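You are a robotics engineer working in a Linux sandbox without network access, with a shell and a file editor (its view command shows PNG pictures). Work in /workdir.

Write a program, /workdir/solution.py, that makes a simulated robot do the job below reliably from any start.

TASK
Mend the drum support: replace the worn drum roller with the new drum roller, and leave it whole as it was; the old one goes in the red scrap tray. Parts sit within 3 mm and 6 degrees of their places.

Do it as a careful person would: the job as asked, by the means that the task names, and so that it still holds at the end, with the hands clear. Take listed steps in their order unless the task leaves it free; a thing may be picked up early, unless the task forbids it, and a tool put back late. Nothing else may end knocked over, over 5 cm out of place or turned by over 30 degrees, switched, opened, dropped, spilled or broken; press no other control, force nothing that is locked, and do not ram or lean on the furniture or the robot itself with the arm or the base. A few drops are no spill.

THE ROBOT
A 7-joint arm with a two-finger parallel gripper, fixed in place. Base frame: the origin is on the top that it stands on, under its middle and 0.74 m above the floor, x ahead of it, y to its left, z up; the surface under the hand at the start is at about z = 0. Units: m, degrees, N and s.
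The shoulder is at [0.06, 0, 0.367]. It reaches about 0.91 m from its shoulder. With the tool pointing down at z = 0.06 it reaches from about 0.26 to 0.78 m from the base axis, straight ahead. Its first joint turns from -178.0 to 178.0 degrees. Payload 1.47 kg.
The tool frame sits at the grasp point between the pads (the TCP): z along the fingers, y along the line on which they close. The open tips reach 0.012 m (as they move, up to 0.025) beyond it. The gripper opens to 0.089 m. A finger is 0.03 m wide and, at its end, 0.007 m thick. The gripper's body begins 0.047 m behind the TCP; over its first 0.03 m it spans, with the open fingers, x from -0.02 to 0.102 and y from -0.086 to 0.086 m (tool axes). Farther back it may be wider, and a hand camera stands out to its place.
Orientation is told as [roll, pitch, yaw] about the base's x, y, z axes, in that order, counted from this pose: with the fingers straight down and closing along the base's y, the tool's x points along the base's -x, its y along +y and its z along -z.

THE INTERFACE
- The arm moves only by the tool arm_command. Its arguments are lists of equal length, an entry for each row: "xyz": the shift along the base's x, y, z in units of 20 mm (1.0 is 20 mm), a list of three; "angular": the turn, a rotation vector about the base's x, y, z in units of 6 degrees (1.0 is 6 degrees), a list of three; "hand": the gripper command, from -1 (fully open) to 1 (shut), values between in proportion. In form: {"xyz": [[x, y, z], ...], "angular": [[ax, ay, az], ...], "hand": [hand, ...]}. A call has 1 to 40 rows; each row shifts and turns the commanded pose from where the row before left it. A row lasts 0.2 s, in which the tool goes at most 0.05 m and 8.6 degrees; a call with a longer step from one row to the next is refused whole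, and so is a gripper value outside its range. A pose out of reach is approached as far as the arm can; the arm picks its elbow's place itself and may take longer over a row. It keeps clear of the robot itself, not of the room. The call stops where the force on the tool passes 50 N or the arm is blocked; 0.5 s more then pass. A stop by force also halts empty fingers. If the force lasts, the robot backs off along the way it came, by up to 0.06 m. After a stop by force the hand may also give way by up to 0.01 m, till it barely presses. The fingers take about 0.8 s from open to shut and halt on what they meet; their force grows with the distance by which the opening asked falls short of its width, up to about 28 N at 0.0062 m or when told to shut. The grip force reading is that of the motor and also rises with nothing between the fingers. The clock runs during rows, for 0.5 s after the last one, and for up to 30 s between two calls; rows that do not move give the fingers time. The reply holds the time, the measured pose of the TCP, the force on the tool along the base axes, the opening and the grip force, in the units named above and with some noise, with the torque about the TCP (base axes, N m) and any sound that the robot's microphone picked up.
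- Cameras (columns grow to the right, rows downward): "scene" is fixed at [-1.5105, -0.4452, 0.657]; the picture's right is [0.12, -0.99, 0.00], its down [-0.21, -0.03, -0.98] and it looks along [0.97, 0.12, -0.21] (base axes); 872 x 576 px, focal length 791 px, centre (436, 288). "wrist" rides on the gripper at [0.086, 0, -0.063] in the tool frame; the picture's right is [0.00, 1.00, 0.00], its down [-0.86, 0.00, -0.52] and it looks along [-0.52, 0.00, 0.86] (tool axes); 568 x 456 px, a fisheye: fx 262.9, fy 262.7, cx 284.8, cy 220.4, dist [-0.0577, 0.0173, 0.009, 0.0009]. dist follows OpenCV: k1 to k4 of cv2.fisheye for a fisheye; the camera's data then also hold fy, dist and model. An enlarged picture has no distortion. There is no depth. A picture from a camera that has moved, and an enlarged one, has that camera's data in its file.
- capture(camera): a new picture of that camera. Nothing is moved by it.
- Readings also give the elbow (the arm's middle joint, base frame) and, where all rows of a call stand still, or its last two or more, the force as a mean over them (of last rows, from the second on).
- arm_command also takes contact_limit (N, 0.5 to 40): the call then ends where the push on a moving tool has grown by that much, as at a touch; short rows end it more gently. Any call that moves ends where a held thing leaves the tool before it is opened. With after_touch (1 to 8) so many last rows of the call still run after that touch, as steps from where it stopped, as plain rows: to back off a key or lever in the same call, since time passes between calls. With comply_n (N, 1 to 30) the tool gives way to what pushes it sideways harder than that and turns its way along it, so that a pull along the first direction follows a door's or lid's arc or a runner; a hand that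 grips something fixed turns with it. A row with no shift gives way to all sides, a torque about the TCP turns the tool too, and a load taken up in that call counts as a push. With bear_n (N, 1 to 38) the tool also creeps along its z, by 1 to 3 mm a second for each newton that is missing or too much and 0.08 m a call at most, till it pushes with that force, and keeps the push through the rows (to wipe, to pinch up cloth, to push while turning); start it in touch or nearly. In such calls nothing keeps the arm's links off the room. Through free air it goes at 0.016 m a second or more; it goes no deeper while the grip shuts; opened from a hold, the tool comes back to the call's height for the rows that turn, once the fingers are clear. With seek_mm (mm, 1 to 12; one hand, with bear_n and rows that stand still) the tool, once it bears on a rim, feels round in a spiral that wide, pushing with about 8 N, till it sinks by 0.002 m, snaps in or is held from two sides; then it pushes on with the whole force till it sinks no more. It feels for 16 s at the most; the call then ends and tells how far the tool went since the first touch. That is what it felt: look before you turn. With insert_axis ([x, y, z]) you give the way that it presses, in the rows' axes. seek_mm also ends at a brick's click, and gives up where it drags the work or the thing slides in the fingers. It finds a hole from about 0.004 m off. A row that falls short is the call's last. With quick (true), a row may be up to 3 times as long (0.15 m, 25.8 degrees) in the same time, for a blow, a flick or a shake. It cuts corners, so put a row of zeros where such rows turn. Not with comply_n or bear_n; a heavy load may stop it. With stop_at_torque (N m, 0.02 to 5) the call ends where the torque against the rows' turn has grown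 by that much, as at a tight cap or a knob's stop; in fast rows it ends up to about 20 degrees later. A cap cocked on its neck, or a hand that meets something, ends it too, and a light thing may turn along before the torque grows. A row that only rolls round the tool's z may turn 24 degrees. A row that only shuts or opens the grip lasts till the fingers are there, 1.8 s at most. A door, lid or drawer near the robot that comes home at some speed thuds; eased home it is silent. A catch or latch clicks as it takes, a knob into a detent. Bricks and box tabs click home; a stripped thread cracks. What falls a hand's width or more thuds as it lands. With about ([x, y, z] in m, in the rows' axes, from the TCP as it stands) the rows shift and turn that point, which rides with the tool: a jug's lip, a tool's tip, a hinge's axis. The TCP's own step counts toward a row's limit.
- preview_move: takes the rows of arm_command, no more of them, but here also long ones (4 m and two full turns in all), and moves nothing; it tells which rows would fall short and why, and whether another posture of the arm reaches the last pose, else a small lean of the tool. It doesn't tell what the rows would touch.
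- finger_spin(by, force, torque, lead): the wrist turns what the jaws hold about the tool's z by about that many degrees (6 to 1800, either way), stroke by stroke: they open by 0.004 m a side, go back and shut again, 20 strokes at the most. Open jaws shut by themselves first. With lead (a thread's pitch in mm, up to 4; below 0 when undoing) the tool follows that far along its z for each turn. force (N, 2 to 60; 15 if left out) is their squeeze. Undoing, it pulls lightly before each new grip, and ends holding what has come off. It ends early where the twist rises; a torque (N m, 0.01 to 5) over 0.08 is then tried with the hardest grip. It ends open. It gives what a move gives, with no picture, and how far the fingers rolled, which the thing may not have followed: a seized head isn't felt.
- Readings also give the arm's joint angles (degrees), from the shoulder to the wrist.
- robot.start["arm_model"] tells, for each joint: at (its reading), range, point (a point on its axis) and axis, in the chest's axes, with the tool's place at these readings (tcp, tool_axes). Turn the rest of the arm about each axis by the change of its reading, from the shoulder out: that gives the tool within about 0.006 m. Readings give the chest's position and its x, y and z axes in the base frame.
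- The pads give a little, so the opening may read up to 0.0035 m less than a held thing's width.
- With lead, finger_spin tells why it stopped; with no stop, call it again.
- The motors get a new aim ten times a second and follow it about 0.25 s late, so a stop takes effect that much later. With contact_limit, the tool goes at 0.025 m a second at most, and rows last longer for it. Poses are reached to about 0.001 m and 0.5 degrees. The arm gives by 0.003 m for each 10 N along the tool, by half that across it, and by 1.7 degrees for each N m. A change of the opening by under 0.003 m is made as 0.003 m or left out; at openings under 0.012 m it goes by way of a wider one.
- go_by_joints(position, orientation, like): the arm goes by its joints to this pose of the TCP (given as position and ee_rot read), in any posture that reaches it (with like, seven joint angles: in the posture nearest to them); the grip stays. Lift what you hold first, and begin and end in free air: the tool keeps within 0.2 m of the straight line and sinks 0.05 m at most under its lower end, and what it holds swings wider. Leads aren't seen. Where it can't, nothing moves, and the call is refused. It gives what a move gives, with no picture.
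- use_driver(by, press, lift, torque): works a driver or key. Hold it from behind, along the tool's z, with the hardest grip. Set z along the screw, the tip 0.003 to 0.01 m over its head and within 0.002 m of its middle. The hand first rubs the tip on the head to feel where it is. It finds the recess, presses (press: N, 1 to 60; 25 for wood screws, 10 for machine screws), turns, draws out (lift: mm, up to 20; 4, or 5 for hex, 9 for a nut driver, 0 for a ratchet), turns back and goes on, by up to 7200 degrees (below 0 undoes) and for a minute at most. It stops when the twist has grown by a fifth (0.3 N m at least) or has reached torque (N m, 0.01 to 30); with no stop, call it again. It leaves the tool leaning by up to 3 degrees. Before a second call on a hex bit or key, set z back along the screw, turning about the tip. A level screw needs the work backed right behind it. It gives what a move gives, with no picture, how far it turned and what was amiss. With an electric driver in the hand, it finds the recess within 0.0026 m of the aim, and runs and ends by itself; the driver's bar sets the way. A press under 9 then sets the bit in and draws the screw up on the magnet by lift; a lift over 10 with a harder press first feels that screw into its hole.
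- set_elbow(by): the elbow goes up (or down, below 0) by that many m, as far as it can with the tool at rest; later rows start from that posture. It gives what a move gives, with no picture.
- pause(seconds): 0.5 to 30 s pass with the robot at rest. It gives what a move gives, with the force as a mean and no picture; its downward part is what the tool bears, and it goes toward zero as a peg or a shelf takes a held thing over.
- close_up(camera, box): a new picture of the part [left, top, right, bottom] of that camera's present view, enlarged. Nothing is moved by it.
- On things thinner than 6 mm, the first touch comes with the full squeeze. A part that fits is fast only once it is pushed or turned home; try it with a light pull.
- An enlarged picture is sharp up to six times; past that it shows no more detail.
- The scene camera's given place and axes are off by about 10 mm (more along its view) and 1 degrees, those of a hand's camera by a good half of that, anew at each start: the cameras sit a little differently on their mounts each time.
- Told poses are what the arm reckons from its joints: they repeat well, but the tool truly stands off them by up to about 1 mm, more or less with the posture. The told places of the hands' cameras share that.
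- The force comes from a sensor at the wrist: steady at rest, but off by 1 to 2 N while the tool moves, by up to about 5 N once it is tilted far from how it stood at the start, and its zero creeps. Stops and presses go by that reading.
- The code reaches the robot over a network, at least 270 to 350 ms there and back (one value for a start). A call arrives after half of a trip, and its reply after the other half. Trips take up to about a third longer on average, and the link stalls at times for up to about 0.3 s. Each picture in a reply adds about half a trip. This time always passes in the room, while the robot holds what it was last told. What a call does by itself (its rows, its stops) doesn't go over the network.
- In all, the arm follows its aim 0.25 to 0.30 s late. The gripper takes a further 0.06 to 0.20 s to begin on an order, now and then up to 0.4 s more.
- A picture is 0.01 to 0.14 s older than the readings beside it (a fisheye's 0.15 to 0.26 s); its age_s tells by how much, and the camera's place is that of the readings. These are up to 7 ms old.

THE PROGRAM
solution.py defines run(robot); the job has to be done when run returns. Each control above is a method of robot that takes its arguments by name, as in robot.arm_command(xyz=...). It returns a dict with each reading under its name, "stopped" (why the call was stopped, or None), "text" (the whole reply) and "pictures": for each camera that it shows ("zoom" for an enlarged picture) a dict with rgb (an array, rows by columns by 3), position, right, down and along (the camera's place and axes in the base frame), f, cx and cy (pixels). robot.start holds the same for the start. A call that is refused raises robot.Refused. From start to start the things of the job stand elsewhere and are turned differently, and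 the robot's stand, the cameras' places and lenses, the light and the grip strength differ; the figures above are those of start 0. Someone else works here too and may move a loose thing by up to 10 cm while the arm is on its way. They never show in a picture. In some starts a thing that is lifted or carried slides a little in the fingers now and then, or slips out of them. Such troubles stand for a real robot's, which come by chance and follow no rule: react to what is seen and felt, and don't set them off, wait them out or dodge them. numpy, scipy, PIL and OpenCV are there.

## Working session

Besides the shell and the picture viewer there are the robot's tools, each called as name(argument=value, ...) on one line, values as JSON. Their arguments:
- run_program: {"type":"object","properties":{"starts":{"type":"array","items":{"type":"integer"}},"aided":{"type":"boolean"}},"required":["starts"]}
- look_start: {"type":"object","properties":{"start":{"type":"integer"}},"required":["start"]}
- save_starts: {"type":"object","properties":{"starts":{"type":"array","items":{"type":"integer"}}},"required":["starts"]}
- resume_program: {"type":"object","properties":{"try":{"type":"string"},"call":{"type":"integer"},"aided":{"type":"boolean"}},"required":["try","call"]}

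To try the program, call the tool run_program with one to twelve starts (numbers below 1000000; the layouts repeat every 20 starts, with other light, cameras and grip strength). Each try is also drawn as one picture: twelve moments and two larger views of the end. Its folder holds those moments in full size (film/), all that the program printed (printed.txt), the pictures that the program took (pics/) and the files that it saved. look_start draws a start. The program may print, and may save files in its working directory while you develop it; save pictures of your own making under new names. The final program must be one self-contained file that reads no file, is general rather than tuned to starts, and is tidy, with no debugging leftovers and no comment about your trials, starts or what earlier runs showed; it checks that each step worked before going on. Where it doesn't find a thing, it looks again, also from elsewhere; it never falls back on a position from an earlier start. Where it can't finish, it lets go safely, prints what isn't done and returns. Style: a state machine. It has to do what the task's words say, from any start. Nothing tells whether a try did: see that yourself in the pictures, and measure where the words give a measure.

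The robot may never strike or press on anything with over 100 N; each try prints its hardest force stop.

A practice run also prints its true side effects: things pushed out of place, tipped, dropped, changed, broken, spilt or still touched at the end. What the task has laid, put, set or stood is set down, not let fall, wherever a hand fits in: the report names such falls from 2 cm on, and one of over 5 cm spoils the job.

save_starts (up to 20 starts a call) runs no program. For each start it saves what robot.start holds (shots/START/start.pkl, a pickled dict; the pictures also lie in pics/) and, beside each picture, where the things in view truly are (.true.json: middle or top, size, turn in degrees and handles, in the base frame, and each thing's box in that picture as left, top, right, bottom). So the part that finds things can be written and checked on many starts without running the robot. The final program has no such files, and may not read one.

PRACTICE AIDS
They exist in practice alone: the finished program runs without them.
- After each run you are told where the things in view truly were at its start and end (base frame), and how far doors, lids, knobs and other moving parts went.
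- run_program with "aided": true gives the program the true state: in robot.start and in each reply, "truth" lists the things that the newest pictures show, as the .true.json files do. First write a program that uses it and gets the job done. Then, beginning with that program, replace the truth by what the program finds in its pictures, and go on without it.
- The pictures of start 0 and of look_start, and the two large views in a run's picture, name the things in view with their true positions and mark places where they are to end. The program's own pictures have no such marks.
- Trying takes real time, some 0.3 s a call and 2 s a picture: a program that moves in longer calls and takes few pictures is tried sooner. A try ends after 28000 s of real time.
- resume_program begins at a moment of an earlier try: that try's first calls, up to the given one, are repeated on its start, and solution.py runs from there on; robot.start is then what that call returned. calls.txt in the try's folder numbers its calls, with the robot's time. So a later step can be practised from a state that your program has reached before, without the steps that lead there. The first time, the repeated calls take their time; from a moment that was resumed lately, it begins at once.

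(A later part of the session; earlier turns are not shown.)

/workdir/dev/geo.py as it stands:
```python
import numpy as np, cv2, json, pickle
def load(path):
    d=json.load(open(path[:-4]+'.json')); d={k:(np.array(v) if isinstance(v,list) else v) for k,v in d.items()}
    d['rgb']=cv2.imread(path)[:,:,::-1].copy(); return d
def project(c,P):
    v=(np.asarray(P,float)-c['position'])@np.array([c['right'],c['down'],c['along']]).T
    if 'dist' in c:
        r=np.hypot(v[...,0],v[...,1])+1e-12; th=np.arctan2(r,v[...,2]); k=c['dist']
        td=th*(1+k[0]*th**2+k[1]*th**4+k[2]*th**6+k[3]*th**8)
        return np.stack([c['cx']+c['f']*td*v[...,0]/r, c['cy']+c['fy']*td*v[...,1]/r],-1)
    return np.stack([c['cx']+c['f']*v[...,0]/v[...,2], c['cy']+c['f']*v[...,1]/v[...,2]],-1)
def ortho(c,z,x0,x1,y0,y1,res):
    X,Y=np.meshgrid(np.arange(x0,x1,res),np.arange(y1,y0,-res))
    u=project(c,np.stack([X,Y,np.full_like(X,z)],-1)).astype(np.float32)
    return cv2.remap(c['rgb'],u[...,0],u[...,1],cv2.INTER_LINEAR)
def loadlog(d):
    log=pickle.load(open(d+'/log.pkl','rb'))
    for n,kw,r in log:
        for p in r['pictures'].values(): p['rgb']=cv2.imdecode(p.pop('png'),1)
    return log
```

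```bash
cd /workdir && wc -l src/*.py && cat src/10_geometry.py src/20_view.py
```

```text
  105 src/10_geometry.py
  109 src/20_view.py
  185 src/30_shapes.py
  128 src/40_arm.py
  578 src/50_job.py
 1105 total
import itertools
from collections import deque
from dataclasses import dataclass
from enum import Enum, auto

import cv2
import numpy as np
from scipy.optimize import least_squares
from scipy.spatial.transform import Rotation

# ---------------------------------------------------------------- geometry
# Lengths are in metres and angles in degrees. A pose is a 4 x 4 matrix.

UP = np.array([0.0, 0.0, 1.0])
DOWNWARD = np.diag([-1.0, 1.0, -1.0])


def norm(v):
    return np.linalg.norm(v, axis=-1)


def unit(v):
    return v / (norm(v)[..., None] + 1e-12)


def wrap(angle, period=360):
    return (angle + period / 2) % period - period / 2


def heading(v):
    return np.degrees(np.arctan2(v[1], v[0]))


def turn(x=0.0, y=0.0, z=0.0):
    return Rotation.from_rotvec([x, y, z], degrees=True).as_matrix()


def pose(at=(0, 0, 0), axes=np.eye(3)):
    result = np.eye(4)
    result[:3, :3], result[:3, 3] = axes, at
    return result


def shifted(start, by):
    return pose(by) @ start


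def at_height(start, z):
    return shifted(start, (z - start[2, 3]) * UP)


def apply(frame, points):
    return np.asarray(points, float) @ frame[:3, :3].T + frame[:3, 3]


def apply_all(frames, points):
    return points @ frames[:, :3, :3].transpose(0, 2, 1) + frames[:, None, :3, 3]


def spread(half, step):
    """Values from -half to half."""
    return np.arange(-round(half / step), round(half / step) + 1) * step


def poses_around(centre, x=(0,), y=(0,), z=(0,), pitch=(0,), yaw=(0,)):
    """Every combination of these shifts and turns, taken along the axes of a pose."""
    grid = np.stack(np.meshgrid(x, y, z, pitch, yaw), -1).reshape(-1, 5)
    poses = np.tile(np.eye(4), (len(grid), 1, 1))
    poses[:, :3, 3] = grid[:, :3]
    poses[:, :3, :3] = Rotation.from_euler("yz", grid[:, 3:], degrees=True).as_matrix()
    return centre @ poses


def apart(a, b):
    """The level distance between two poses."""
    return norm(a[:2, 3] - b[:2, 3])


def lean(frame):
    return np.degrees(np.arccos(np.clip(frame[2, 2], -1, 1)))


# An edge model is an array of (point, tangent) pairs.

def ring(radius, z, at=(0, 0), count=48):
    angles = np.arange(count) * 2 * np.pi / count
    c, s = np.cos(angles), np.sin(angles)
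    points = np.column_stack([at[0] + radius * c, at[1] + radius * s, np.full(count, z)])
    return np.stack([points, np.column_stack([-s, c, 0 * c])], 1)


def line(start, end, spacing=0.004):
    start, end = np.array(start, float), np.array(end, float)
    count = max(3, int(norm(end - start) / spacing))
    points = start + ((np.arange(count) + 0.5) / count)[:, None] * (end - start)
    return np.stack([points, np.tile(unit(end - start), (count, 1))], 1)


def oblong(half_x, half_y, z, at=(0, 0), spacing=0.004):
    corners = [(at[0] + i * half_x, at[1] + j * half_y, z) for i, j in ((1, 1), (-1, 1), (-1, -1), (1, -1))]
    return np.concatenate([line(corners[k - 1], corners[k], spacing) for k in range(4)])


def placed(frame, edges):
    return np.stack([apply(frame, edges[:, 0]), edges[:, 1] @ frame[:3, :3].T], 1)


# ---------------------------------------------------------------- pictures

class View:
    """A picture of the wrist camera, with the camera's place corrected by its mount error."""

    def __init__(self, picture, tool, mount):
        self.picture, self.tool = picture, tool
        self.rgb = cv2.GaussianBlur(picture["rgb"].astype(np.float32), (0, 0), 0.8)
        self.centre = np.array([picture["cx"], picture["cy"]])
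        self.focal = np.array([picture["f"], picture.get("fy", picture["f"])])
        self.dist = picture.get("dist")
        self.remount(mount)

    def remount(self, mount):
        """Mount: a shift and a rotation vector, both along the tool's axes."""
        told = np.column_stack([self.picture[name] for name in ("right", "down", "along")])
        self.mount = mount
        self.axes = turn(*self.tool[:3, :3] @ mount[3:]) @ told
        self.origin = self.picture["position"] + self.tool[:3, :3] @ mount[:3]

    def bend(self, angle):
        return angle * np.polyval([*self.dist[::-1], 1.0], angle ** 2)

    def project(self, points):
        v = (np.asarray(points, float) - self.origin) @ self.axes
        if self.dist is None:
            return self.centre + self.focal * v[..., :2] / np.maximum(v[..., 2:], 1e-4)
        angle = np.arctan2(norm(v[..., :2])[..., None], v[..., 2:])
        return self.centre + self.focal * unit(v[..., :2]) * self.bend(angle)

    def on_level(self, pixels, z):
        q = (np.asarray(pixels, float) - self.centre) / self.focal
        off, angles = norm(q)[..., None], np.linspace(0, 1.5, 600)
        angle = np.arctan(off) if self.dist is None else np.interp(off, self.bend(angles), angles)
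        rays = np.concatenate([unit(q) * np.sin(angle), np.cos(angle)], -1) @ self.axes.T
        return self.origin + rays * (z - self.origin[2]) / np.minimum(rays[..., 2:], -1e-3)

    def scale(self, points):
        """Pixels per metre at these points."""
        return self.focal[0] / norm(points - self.origin)

    def colours(self, pixels):
        grid = np.atleast_3d(pixels.T).T.astype(np.float32)
        found = cv2.remap(self.rgb, grid[..., 0], grid[..., 1], cv2.INTER_LINEAR, borderMode=cv2.BORDER_REPLICATE)
        return found.reshape(*pixels.shape[:-1], 3)

    def shows(self, pixels, margin=3):
        return np.all((pixels > margin) & (pixels < np.array(self.rgb.shape[1::-1]) - 1 - margin), -1)

    def silhouette(self, frame, edges):
        """Those of the edges that form the outline of a convex body."""
        pixels = self.project(apply(frame, edges[:, 0]))
        return edges[cv2.convexHull(pixels.astype(np.float32), returnPoints=False)[:, 0]]

    def nearest_edges(self, edges, reach):
        """For each model edge: the picture's edge within reach, its normal and its weight."""
        pixels = self.project(edges[:, 0])
        along = unit(self.project(edges[:, 0] + 1e-4 * edges[:, 1]) - pixels)
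        across = along[:, ::-1] * [1, -1]
        width = max(2.5, reach * np.median(self.scale(edges[:, 0])))
        steps = np.arange(-np.ceil(width) - 1, np.ceil(width) + 1.1, 0.5)
        probes = pixels[:, None] + steps[:, None] * across[:, None]
        shade = np.sqrt(10 + sum(self.colours(probes + k * along[:, None]) for k in (-1.5, 0, 1.5)) / 3)
        slope = norm(shade[:, 2:] - shade[:, :-2])
        before, middle, after, steps = slope[:, :-2], slope[:, 1:-1], slope[:, 2:], steps[2:-2]
        peaks = middle * ((middle >= before) & (middle >= after))
        best = np.arange(len(pixels)), np.argmax(peaks * np.exp(-0.5 * (steps / width) ** 2), 1)
        curve = np.minimum(before[best] - 2 * middle[best] + after[best], -1e-6)
        offset = steps[best[1]] + 0.25 * np.clip((before[best] - after[best]) / curve, -2, 2)
        weight = np.clip(peaks[best] / 0.5, 0, 1) * self.shows(pixels, width + 2)
        return pixels + offset[:, None] * across, across, weight

    def edge_support(self, edges, poses, blur):
        """For each pose: how well the picture's edges, blurred by so many pixels, run along the model's."""
        shade = cv2.GaussianBlur(np.sqrt(10 + self.rgb), (0, 0), blur)
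        slope = blur / 8 * (cv2.Sobel(shade, -1, 1, 0) + 1j * cv2.Sobel(shade, -1, 0, 1))
        grain = np.sum(slope ** 2, -1) / (np.sum(np.abs(slope) ** 2, -1) + 0.2)
        support = []
        for batch in np.array_split(poses, 1 + len(poses) // 4000):
            pixels = self.project(apply_all(batch, edges[:, 0]))
            along = unit(self.project(apply_all(batch, edges[:, 0] + 1e-4 * edges[:, 1])) - pixels) @ [1, 1j]
            shown = self.shows(pixels)
            at = np.rint(pixels * shown[..., None]).astype(int)
            support.append(np.mean(-(grain[at[..., 1], at[..., 0]] * along.conj() ** 2).real * shown, 1))
        return np.concatenate(support)

    def strength(self, colour):
        return colour(*np.moveaxis(self.rgb + 4, -1, 0))

    def colour_support(self, colour, spots, poses):
        """For each pose: the share of the spots that show this colour."""
        pixels = self.project(apply_all(poses, spots))
        shown = self.shows(pixels)
        at = np.rint(pixels * shown[..., None]).astype(int)
        return np.mean((self.strength(colour)[at[..., 1], at[..., 0]] > 1) & shown, 1)

    def patches(self, colour, width, z):
        """Where patches of this colour and of about this width lie, if they are at height z."""
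        strength, found = self.strength(colour), []
        for least in (1.0, 1.1, 1.25):
            mask = cv2.morphologyEx((strength > least).astype(np.uint8), cv2.MORPH_OPEN, np.ones((3, 3)))
            _, _, stats, middles = cv2.connectedComponentsWithStats(mask)
            for area, place in zip(stats[1:, cv2.CC_STAT_AREA], self.on_level(middles[1:], z)):
                size = np.sqrt(area * 4 / np.pi) / self.scale(place) / width
                if 0.55 < size < 1.7 and norm(place) < 1.1 and all(norm(place - old) > width for old in found):
                    found.append(place)
        return found
```

```bash
cd /workdir && cat src/30_shapes.py
```

```text
# ---------------------------------------------------------------- the things and how to find them

PLATE_TOP, STEP_TOP, PIN_TOP = 0.012, 0.052, 0.074
AXLES = (-0.075, 0.075)  # along the bracket: the roller's axle, then the pulley's
ROLLER_SEAT, SPACER_SEAT, BAR_SEAT, CAP_SEAT = 0.016, 0.040, 0.052, 0.0625
TRAY_FLOOR, TRAY_RIM = 0.004, 0.030


# A colour test gives more than 1 where a pixel has that colour.

def blue(r, g, b):
    return np.minimum(b / (1.12 * r), b / (1.1 * g))


def orange(r, g, b):
    return np.minimum(r / (1.55 * g), g / (1.15 * b))


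def red(r, g, b):
    return np.minimum(r / (1.6 * g), 1.4 * b / g)


def black(r, g, b):
    return np.minimum.reduce([400 / (r + g + b), 1.55 * b / r, 1.2 * r / g])


def brown(r, g, b):
    return np.minimum(r / (1.5 * b), r / (1.12 * g))


@dataclass(eq=False)
class Shape:
    """The look of a thing, in a frame at the middle of its underside."""
    height: float
    width: float
    marks: np.ndarray  # edges that show from above
    body: np.ndarray = None  # edges of which only the outline shows
    colour: callable = None
    spots: np.ndarray = None  # where that colour shows
    period: int = 0  # the turn after which it looks the same; 0 if it is round
    length: float = 0.0

    def __post_init__(self):
        self.length = self.length or self.width

    def edges(self, view, frame):
        if self.body is None:
            return self.marks
        return np.concatenate([self.marks, view.silhouette(frame, self.body)])

    def corners(self):
        x, y = self.length / 2, self.width / 2
        return np.array(list(itertools.product((-x, x), (-y, y), (0, self.height))))


def rings(*profile, count=48):
    return np.concatenate([ring(radius, z, count=count) for radius, z in profile])


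def roller(colour):
    return Shape(0.024, 0.058, rings((0.0204, 0.0222), (0.0109, 0.024), (0.0065, 0.024), count=32),
                 rings((0.0288, 0.002), (0.0288, 0.022)), colour, ring(0.025, 0.022, count=12)[:, 0])


CAP = Shape(0.020, 0.026, np.empty((0, 2, 3)),
            rings((0.0109, 0), (0.0128, 0.014), (0.0128, 0.019), (0.0118, 0.020), count=72),
            blue, ring(0.008, 0.020, count=8)[:, 0])
SPACER = Shape(0.011, 0.024, ring(0.0065, 0.011, count=32), rings((0.0119, 0), (0.0119, 0.011)),
               orange, ring(0.0095, 0.011, count=12)[:, 0])
WORN_ROLLER, NEW_ROLLER = roller(brown), roller(black)
BAR = Shape(0.010, 0.028, np.concatenate([oblong(0.095, 0.0138, 0.0098, spacing=0.005),
                                          *(ring(0.0045, 0.010, (x, 0), 20) for x in AXLES)]),
            period=180, length=0.190)
PIN = Shape(PIN_TOP, 0.012, rings((0.0025, PIN_TOP), (0.00395, PIN_TOP - 0.0015), count=32))
TRAY = Shape(TRAY_RIM, 0.140, oblong(0.0695, 0.0695, TRAY_RIM - 0.001, spacing=0.01), None, red,
             oblong(0.064, 0.064, TRAY_RIM, spacing=0.025)[:, 0] * [0.9, 0.9, 1], period=90)
BRACKET = Shape(PIN_TOP, 0.100, np.concatenate([
    oblong(0.1245, 0.0495, PLATE_TOP, spacing=0.007), oblong(0.040, 0.007, PLATE_TOP, (0, -0.034)),
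    ring(0.027, 0.038, (AXLES[1], 0), 24)]), period=360, length=0.250)


def best_poses(view, shape, poses, step, count=1):
    """The likeliest of these poses, which lie about one step apart."""
    middle = poses[len(poses) // 2]
    edges = shape.edges(view, middle)
    blur = max(1.0, 0.6 * step * view.scale(middle[:3, 3]))
    score = view.edge_support(edges[::1 + len(edges) // 70], poses, blur)
    if shape.colour:
        score += 0.6 * view.colour_support(shape.colour, shape.spots, poses)
    found = []
    for _ in range(count):
        found.append(poses[np.argmax(score)])
        score[norm(poses[:, :3, 3] - found[-1][:3, 3]) < 0.6 * shape.width] = -1
    return found


def fit(view, shape, guess, slack, reach=0.002):
    """Lays the shape's edges on the picture's. Slack: the likely error of the guess along and about its axes.

    Returns the pose and its quality: the share of edges matched, lessened where the colour is wrong.
    """
    def moved(u):
        change = u * slack
        return guess @ pose(change[:3], turn(*change[3:]))

    def misses(u):
        return np.sum((view.project(apply(moved(u), edges[:, 0])) - targets) * normals, 1)

    def residuals(u):
        scaled = misses(u) / np.maximum(reach * scale / 4, 0.4)
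        return np.concatenate([weights * np.sign(scaled) * np.sqrt(np.log1p(scaled ** 2)), u / 2])

    u = np.zeros(6)
    for reach in np.geomspace(max(reach, 0.0006), 0.0006, 3):
        edges = shape.edges(view, moved(u))
        in_room = placed(moved(u), edges)
        targets, normals, weights = view.nearest_edges(in_room, reach)
        scale = view.scale(in_room[:, 0])
        u = least_squares(residuals, u, max_nfev=20).x
    shown = view.shows(targets, 12)
    quality = np.sum(weights * (np.abs(misses(u)) < np.maximum(0.0003 * scale, 0.8))) / max(shown.sum(), len(edges) / 2)
    if shape.colour:
        quality *= min(1.0, view.colour_support(shape.colour, shape.spots, moved(u)[None])[0] / 0.5)
    return moved(u), quality


def find(view, shape, guess, span, step=0.0015, rise=0.001, swing=6):
    """Finds an upright thing within span of the guess, about rise off its level and swing off its turn."""
    yaws = spread(swing, np.degrees(2 * step / shape.length)) if shape.period else (0,)
    poses = poses_around(guess, spread(span, step), spread(span, step), yaw=yaws)
    slack = np.array([2 * step, 2 * step, rise, 0, 0, 3 if shape.period else 0])
    return fit(view, shape, best_poses(view, shape, poses, step)[0], slack, 1.3 * step)


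class Camera:
    """The wrist camera."""

    def __init__(self, robot, arm):
        self.robot, self.arm = robot, arm
        self.first = View(robot.start["pictures"]["wrist"], arm.tool, np.zeros(6))

    def place_in_tool(self):
        return apply(np.linalg.inv(self.first.tool), self.first.origin)

    def whole(self):
        return View(self.robot.capture(camera="wrist")["pictures"]["wrist"], self.arm.tool, self.first.mount)

    def zoom(self, points, margin=0.01):
        """An enlarged picture that holds these points."""
        pixels = self.first.project(apply(self.first.tool @ np.linalg.inv(self.arm.tool), points))
        limits = np.array(self.first.rgb.shape[1::-1])
        half = np.max(np.ptp(pixels, axis=0)) / 2 + margin * self.first.focal[0] / self.range_to(points)
        half = np.clip(half, 48, 150)
        middle = np.clip((pixels.min(0) + pixels.max(0)) / 2, half, limits - half)
        reply = self.robot.close_up(camera="wrist", box=[*(middle - half).tolist(), *(middle + half).tolist()])
        return View(reply["pictures"]["zoom"], self.arm.tool, self.first.mount)

    def range_to(self, points):
        return norm(np.mean(points, 0) - apply(self.arm.tool, self.place_in_tool()))

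    def calibrate(self, sightings, axles):
        """Finds the mount error from sightings (view, axle, the cap's pose) of both caps from several sides.

        Returns the level places of the two axles and the typical error that is left.
        """
        seen = []
        for view, axle, cap in sightings:
            head = apply(cap, (0, 0, 0.018))
            seen.append((view, axle, view.project(head), norm(head - view.origin)))

        def residuals(x):
            errors = [*x[:3] / 0.006, *x[3:6] / 0.7, (norm(x[6:8] - x[8:10]) - np.ptp(AXLES)) / 0.0003]
            for view, axle, pixel, distance in seen:
                view.remount(x[:6])
                head = np.array([*x[6 + 2 * axle:8 + 2 * axle], CAP_SEAT + 0.018])
                errors += [*(view.project(head) - pixel) / view.scale(head) / 0.0003,
                           (norm(head - view.origin) / distance - 1) / 0.02]
            return errors

        start = np.concatenate([self.first.mount, np.ravel(axles)])
        x = least_squares(residuals, start, x_scale=[0.001] * 3 + [0.1] * 3 + [0.001] * 4, loss="soft_l1").x
        self.first.remount(x[:6])
        return x[6:].reshape(2, 2), 0.0003 * np.sqrt(np.mean(np.square(residuals(x)[7:])))
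```

```bash
cd /workdir && cat src/40_arm.py; cat dev/hook.py dev/build.sh; cat /tmp/lib.py; cat /tmp/calls.py
```

```text
# ---------------------------------------------------------------- the arm

SHOULDER = np.array([0.06, 0.0])
FULL_GAP = 0.0887


class Setback(Exception):
    """A step did not work and may be tried again."""


class Slipped(Setback):
    """The held part has left the fingers."""


def polar(point):
    """Azimuth and radius of a point, seen from the shoulder."""
    return heading(point[:2] - SHOULDER), norm(point[:2] - SHOULDER)


def from_polar(azimuth, radius, z):
    return np.array([*SHOULDER, z]) + radius * turn(z=azimuth)[:, 0]


def hand_axes(yaw, tilt=0.0):
    """Fingers down, the camera towards yaw; a tilt swings the fingers towards the camera's side."""
    return turn(z=yaw) @ turn(y=-tilt) @ np.diag([1.0, -1.0, -1.0])


def tip_depth(gap):
    """How far the fingertips reach beyond the TCP at this opening."""
    return np.sqrt(0.055 ** 2 - (gap / 2 - 0.0089) ** 2) - 0.030


def route(start, end, step):
    """Poses from start to end that go round the shoulder and never wind the wrist up."""
    def split(frame):
        azimuth, radius = polar(frame[:3, 3])
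        yaw = heading(frame[:3, 1]) + 90
        rest = Rotation.from_matrix(hand_axes(yaw).T @ frame[:3, :3]).as_rotvec(degrees=True)
        return np.array([azimuth, radius, frame[2, 3], azimuth + wrap(yaw - azimuth), *rest])

    first, change = split(start), split(end) - split(start)
    length = norm([np.radians(change[0]) * (first[1] + max(change[1], 0)), *change[1:3]])
    count = int(max(1, np.ceil(length / step), np.ceil(norm(change[3:]) / 7)))
    stages = first + np.linspace(0, 1, count + 1)[:, None] * change
    return [pose(from_polar(*stage[:3]), hand_axes(stage[3]) @ turn(*stage[4:])) for stage in stages]


def rows_of(poses, hand):
    pairs = list(zip(poses, poses[1:]))
    turns = [Rotation.from_matrix(b[:3, :3] @ a[:3, :3].T).as_rotvec(degrees=True) for a, b in pairs]
    return {"xyz": [((b - a)[:3, 3] / 0.02).tolist() for a, b in pairs],
            "angular": [(angles / 6).tolist() for angles in turns], "hand": [hand] * len(pairs)}


class Arm:
    """Moves the tool and keeps its latest readings."""

    def __init__(self, robot):
        self.robot = robot
        self.held_width = None
        self.read(robot.start)
        self.aim = self.tool
        self.hand = float(np.clip(1 - 2 * self.gap / FULL_GAP, -1, 1))

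    def read(self, reply):
        axes = Rotation.from_euler("xyz", reply["ee_rot"], degrees=True).as_matrix() @ DOWNWARD
        self.tool = pose(reply["position"], axes)
        self.force = np.array(reply["wrist_force"], float)
        self.gap = reply["finger_gap"]
        self.text = reply.get("text", "")
        self.stopped = reply.get("stopped")

    def check_hold(self):
        if self.held_width and (self.gap < 0.5 * self.held_width or "left" in (self.stopped or "")):
            self.held_width = None
            raise Slipped("it slipped out of the fingers")

    def follow(self, poses, **options):
        """One call along these poses. The next starts from the measured pose, unless the tool is loaded."""
        before = self.force
        self.read(self.robot.arm_command(**rows_of(poses, self.hand), **options))
        loaded = max(norm(self.force), norm(before)) > 2.5 and norm((self.tool - poses[-1])[:3, 3]) < 0.015
        self.aim = poses[-1] if loaded and not self.stopped and "bear_n" not in options else self.tool
        self.check_hold()

    def move(self, target, step=0.035, still=0, **options):
        """Goes to a pose; tells whether it got there without a stop."""
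        poses = route(self.aim, target, step) + [target] * still
        for first in range(0, len(poses) - 1, 40):
            self.follow(poses[first:first + 41], **options)
            if self.stopped:
                return False
        return True

    def go(self, target, still=0):
        """Goes to a pose through free air."""
        if not self.move(target, still=still):
            raise Setback(f"the arm was stopped: {self.stopped}")

    def rise(self, z):
        if self.aim[2, 3] < z - 0.002:
            self.go(at_height(self.aim, z))

    def feel(self, target, force, step=0.002):
        """Goes slowly towards a pose; tells whether it touched something."""
        return not self.move(target, step, contact_limit=force)

    def swing(self, target):
        """Goes to a pose high above the bench and takes an elbow-up posture there."""
        azimuth = polar(target[:3, 3])[0]
        like = [azimuth, 0, 0, 110, 0, 70, wrap(azimuth - heading(target[:3, 1]) - 90)]
        angles = Rotation.from_matrix(target[:3, :3] @ DOWNWARD).as_euler("xyz", degrees=True)
        self.read(self.robot.go_by_joints(position=target[:3, 3].tolist(), orientation=angles.tolist(),
                                          like=[float(angle) for angle in like]))
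        self.aim = self.tool
        self.check_hold()

    def reaches(self, over, target):
        poses = route(self.aim, over, 0.1)[::3] + route(over, target, 0.03)
        return "every row is in reach" in self.robot.preview_move(**rows_of(poses, self.hand))["text"]

    def set_gap(self, gap):
        self.held_width = None
        self.hand = float(np.clip(1 - 2 * gap / FULL_GAP, -1, 1))
        self.read(self.robot.arm_command(**rows_of([self.aim] * 2, self.hand)))


# ---- development hook
class Recorder:
    def __init__(s, robot):
        s._r=robot; s.start=robot.start; s.Refused=robot.Refused; s.log=[('start',{},s._pack(robot.start))]; s.tag=None
    def _pack(s,rep):
        d={k:v for k,v in rep.items() if k!='pictures'}; d['pictures']={}
        for k,p in rep.get('pictures',{}).items():
            q={a:b for a,b in p.items() if a!='rgb'}; q['png']=cv2.imencode('.png',p['rgb'])[1]; d['pictures'][k]=q
        return d
    def __getattr__(s,name):
        f=getattr(s._r,name)
        def call(**kw):
            rep=f(**kw); d=s._pack(rep); d['tag']=s.tag; s.log.append((name,kw,d)); return rep
        return call
NOTES=[]; REC=None
def _fmt(a):
    if isinstance(a,np.ndarray) and a.shape==(4,4): return '%s %s'%(np.round(a[:3,3]*1000,1).tolist(),np.round(Rotation.from_matrix(a[:3,:3]).as_rotvec(degrees=True),1).tolist())
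    if isinstance(a,(np.ndarray,list)): return str(np.round(np.array(a,float),4).tolist())
    if isinstance(a,float): return '%.4g'%a
    return str(a)
def note(*a):
    NOTES.append('%d '%len(REC.log)+' '.join(_fmt(x) for x in a))
_fit=fit; FITS=[]
def fit(view,shape,guess,slack,reach=0.002):
    out=_fit(view,shape,guess,slack,reach)
    name=[k for k,v in globals().items() if v is shape][0]
    idx=[i for i,l in enumerate(REC.log) if any(np.array_equal(p['position'],view.picture['position']) and p['cx']==view.picture['cx'] for p in l[2]['pictures'].values())][-1]
    import sys
    FITS.append(dict(i=idx,shape=name,guess=guess,slack=slack,reach=reach,pose=out[0],q=out[1],mount=view.mount,tool=view.tool,by=[sys._getframe(k).f_code.co_name for k in (1,2,3)]))
    return out
def run(robot):
    global REC
    import pickle,builtins
    REC=Recorder(robot)
    globals()['print']=lambda *a:(builtins.print(*a),note('!!',*a))
    try: Job(REC).run()
    finally:
        pickle.dump(REC.log,open('log.pkl','wb')); pickle.dump(FITS,open('fits.pkl','wb')); open('notes.txt','w').write('\n'.join(NOTES)+'\n')
#!/bin/bash
# usage: build.sh [extra files]  -> solution.py
cd /workdir; cat src/[0-9]*.py "$@" > solution.py; python -m py_compile solution.py && wc -l solution.py
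import sys,glob,pickle; sys.path.insert(0,'/workdir/dev')
from geo import loadlog
for _f in sorted(glob.glob('/workdir/src/[0-9]*.py')): exec(compile(open(_f).read(),_f,'exec'))
np.set_printoptions(linewidth=200,suppress=True)
def tool_pose(r): return pose(r['position'],Rotation.from_euler('xyz',r['ee_rot'],degrees=True).as_matrix()@DOWNWARD)
def logviews(log,tags=None,mount=np.zeros(6)):
    out=[]
    for i,(n,kw,r) in enumerate(log):
        if 'ee_rot' in r: last=r
        for k,p in r['pictures'].items():
            if k!='scene' and (tags is None or r.get('tag') in tags):
                v=View(p,tool_pose(last),mount); v.tag=r.get('tag'); v.rep=last; v.i=i; v.truth=r.get('truth'); out.append(v)
    return out
def draw(v,edges,im=None,col=(0,255,0),k=1):
    if im is None: im=cv2.resize(v.picture['rgb'][:,:,::-1].copy(),None,fx=k,fy=k,interpolation=cv2.INTER_CUBIC)
    px=v.project(edges[:,0]) if edges.ndim==3 else edges
    for p in px:
        if np.all(np.abs(p)<5000): cv2.circle(im,tuple(int(q) for q in np.round(((p+0.5)*k-0.5)*16)),14,col,-1,cv2.LINE_AA,4)
    return im
def grid(ims,cols,out='/tmp/a.png',size=None):
    h=max(i.shape[0] for i in ims); w=max(i.shape[1] for i in ims)
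    ims=[cv2.copyMakeBorder(i,0,h-i.shape[0],0,w-i.shape[1],0) for i in ims]
    while len(ims)%cols: ims.append(np.zeros_like(ims[0]))
    g=np.vstack([np.hstack(ims[i:i+cols]) for i in range(0,len(ims),cols)])
    if size: g=cv2.resize(g,None,fx=size/g.shape[1],fy=size/g.shape[1],interpolation=cv2.INTER_AREA)
    cv2.imwrite(out,g)
def fits_of(run):
    d=glob.glob(f'/workdir/runs/{run}')[0]; log=loadlog(d); F=pickle.load(open(d+'/fits.pkl','rb'))
    for f in F:
        ps=log[f['i']][2]['pictures']; f['picture']=ps.get('zoom',ps.get('wrist')); f['run']=d.split('/')[-1]
    return F,log
def view_of(f): return View(f['picture'],f['tool'],f['mount'])
def show(f,k=1):
    v=view_of(f); sh=globals()[f['shape']]
    im=draw(v,placed(f['pose'],sh.edges(v,f['pose'])),k=k)
    cv2.putText(im,'%s %d %s %.2f'%(f['run'],f['i'],'/'.join(f['by'][:2]),f['q']),(5,20),0,0.6,(0,255,255),2); return im
import sys,pickle,numpy as np,glob
d=glob.glob('/workdir/runs/'+sys.argv[1])[0]; log=pickle.load(open(d+'/log.pkl','rb'))
skip=('clock','position','ee_rot','wrist_force','moment','finger_gap','finger_force','joint angles','elbow','chest position','chest axes',"joints allow a turn about the tool's z of",'mean force')
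for i in range(int(sys.argv[2]),min(len(log),int(sys.argv[3])+1)):
    n,kw,r=log[i]
    ex=' | '.join(l[:110] for l in r['text'].split('\n') if l.split(':')[0] not in skip and 'f, cx' not in l)
    if 'position' in r:
        print(i,n[:3],len(kw.get('xyz',[])),{k:v for k,v in kw.items() if k not in('xyz','angular','hand','position','orientation','like')} or '',r['clock'],np.round(np.array(r['position'])*1000,1).tolist(),list(r['ee_rot']),'F',list(r['wrist_force']),'gap',r['finger_gap'],r['finger_force'],np.round(r['joint angles']).astype(int).tolist() if len(sys.argv)>4 else '',ex)
    else: print(i,n,ex[:150])
```

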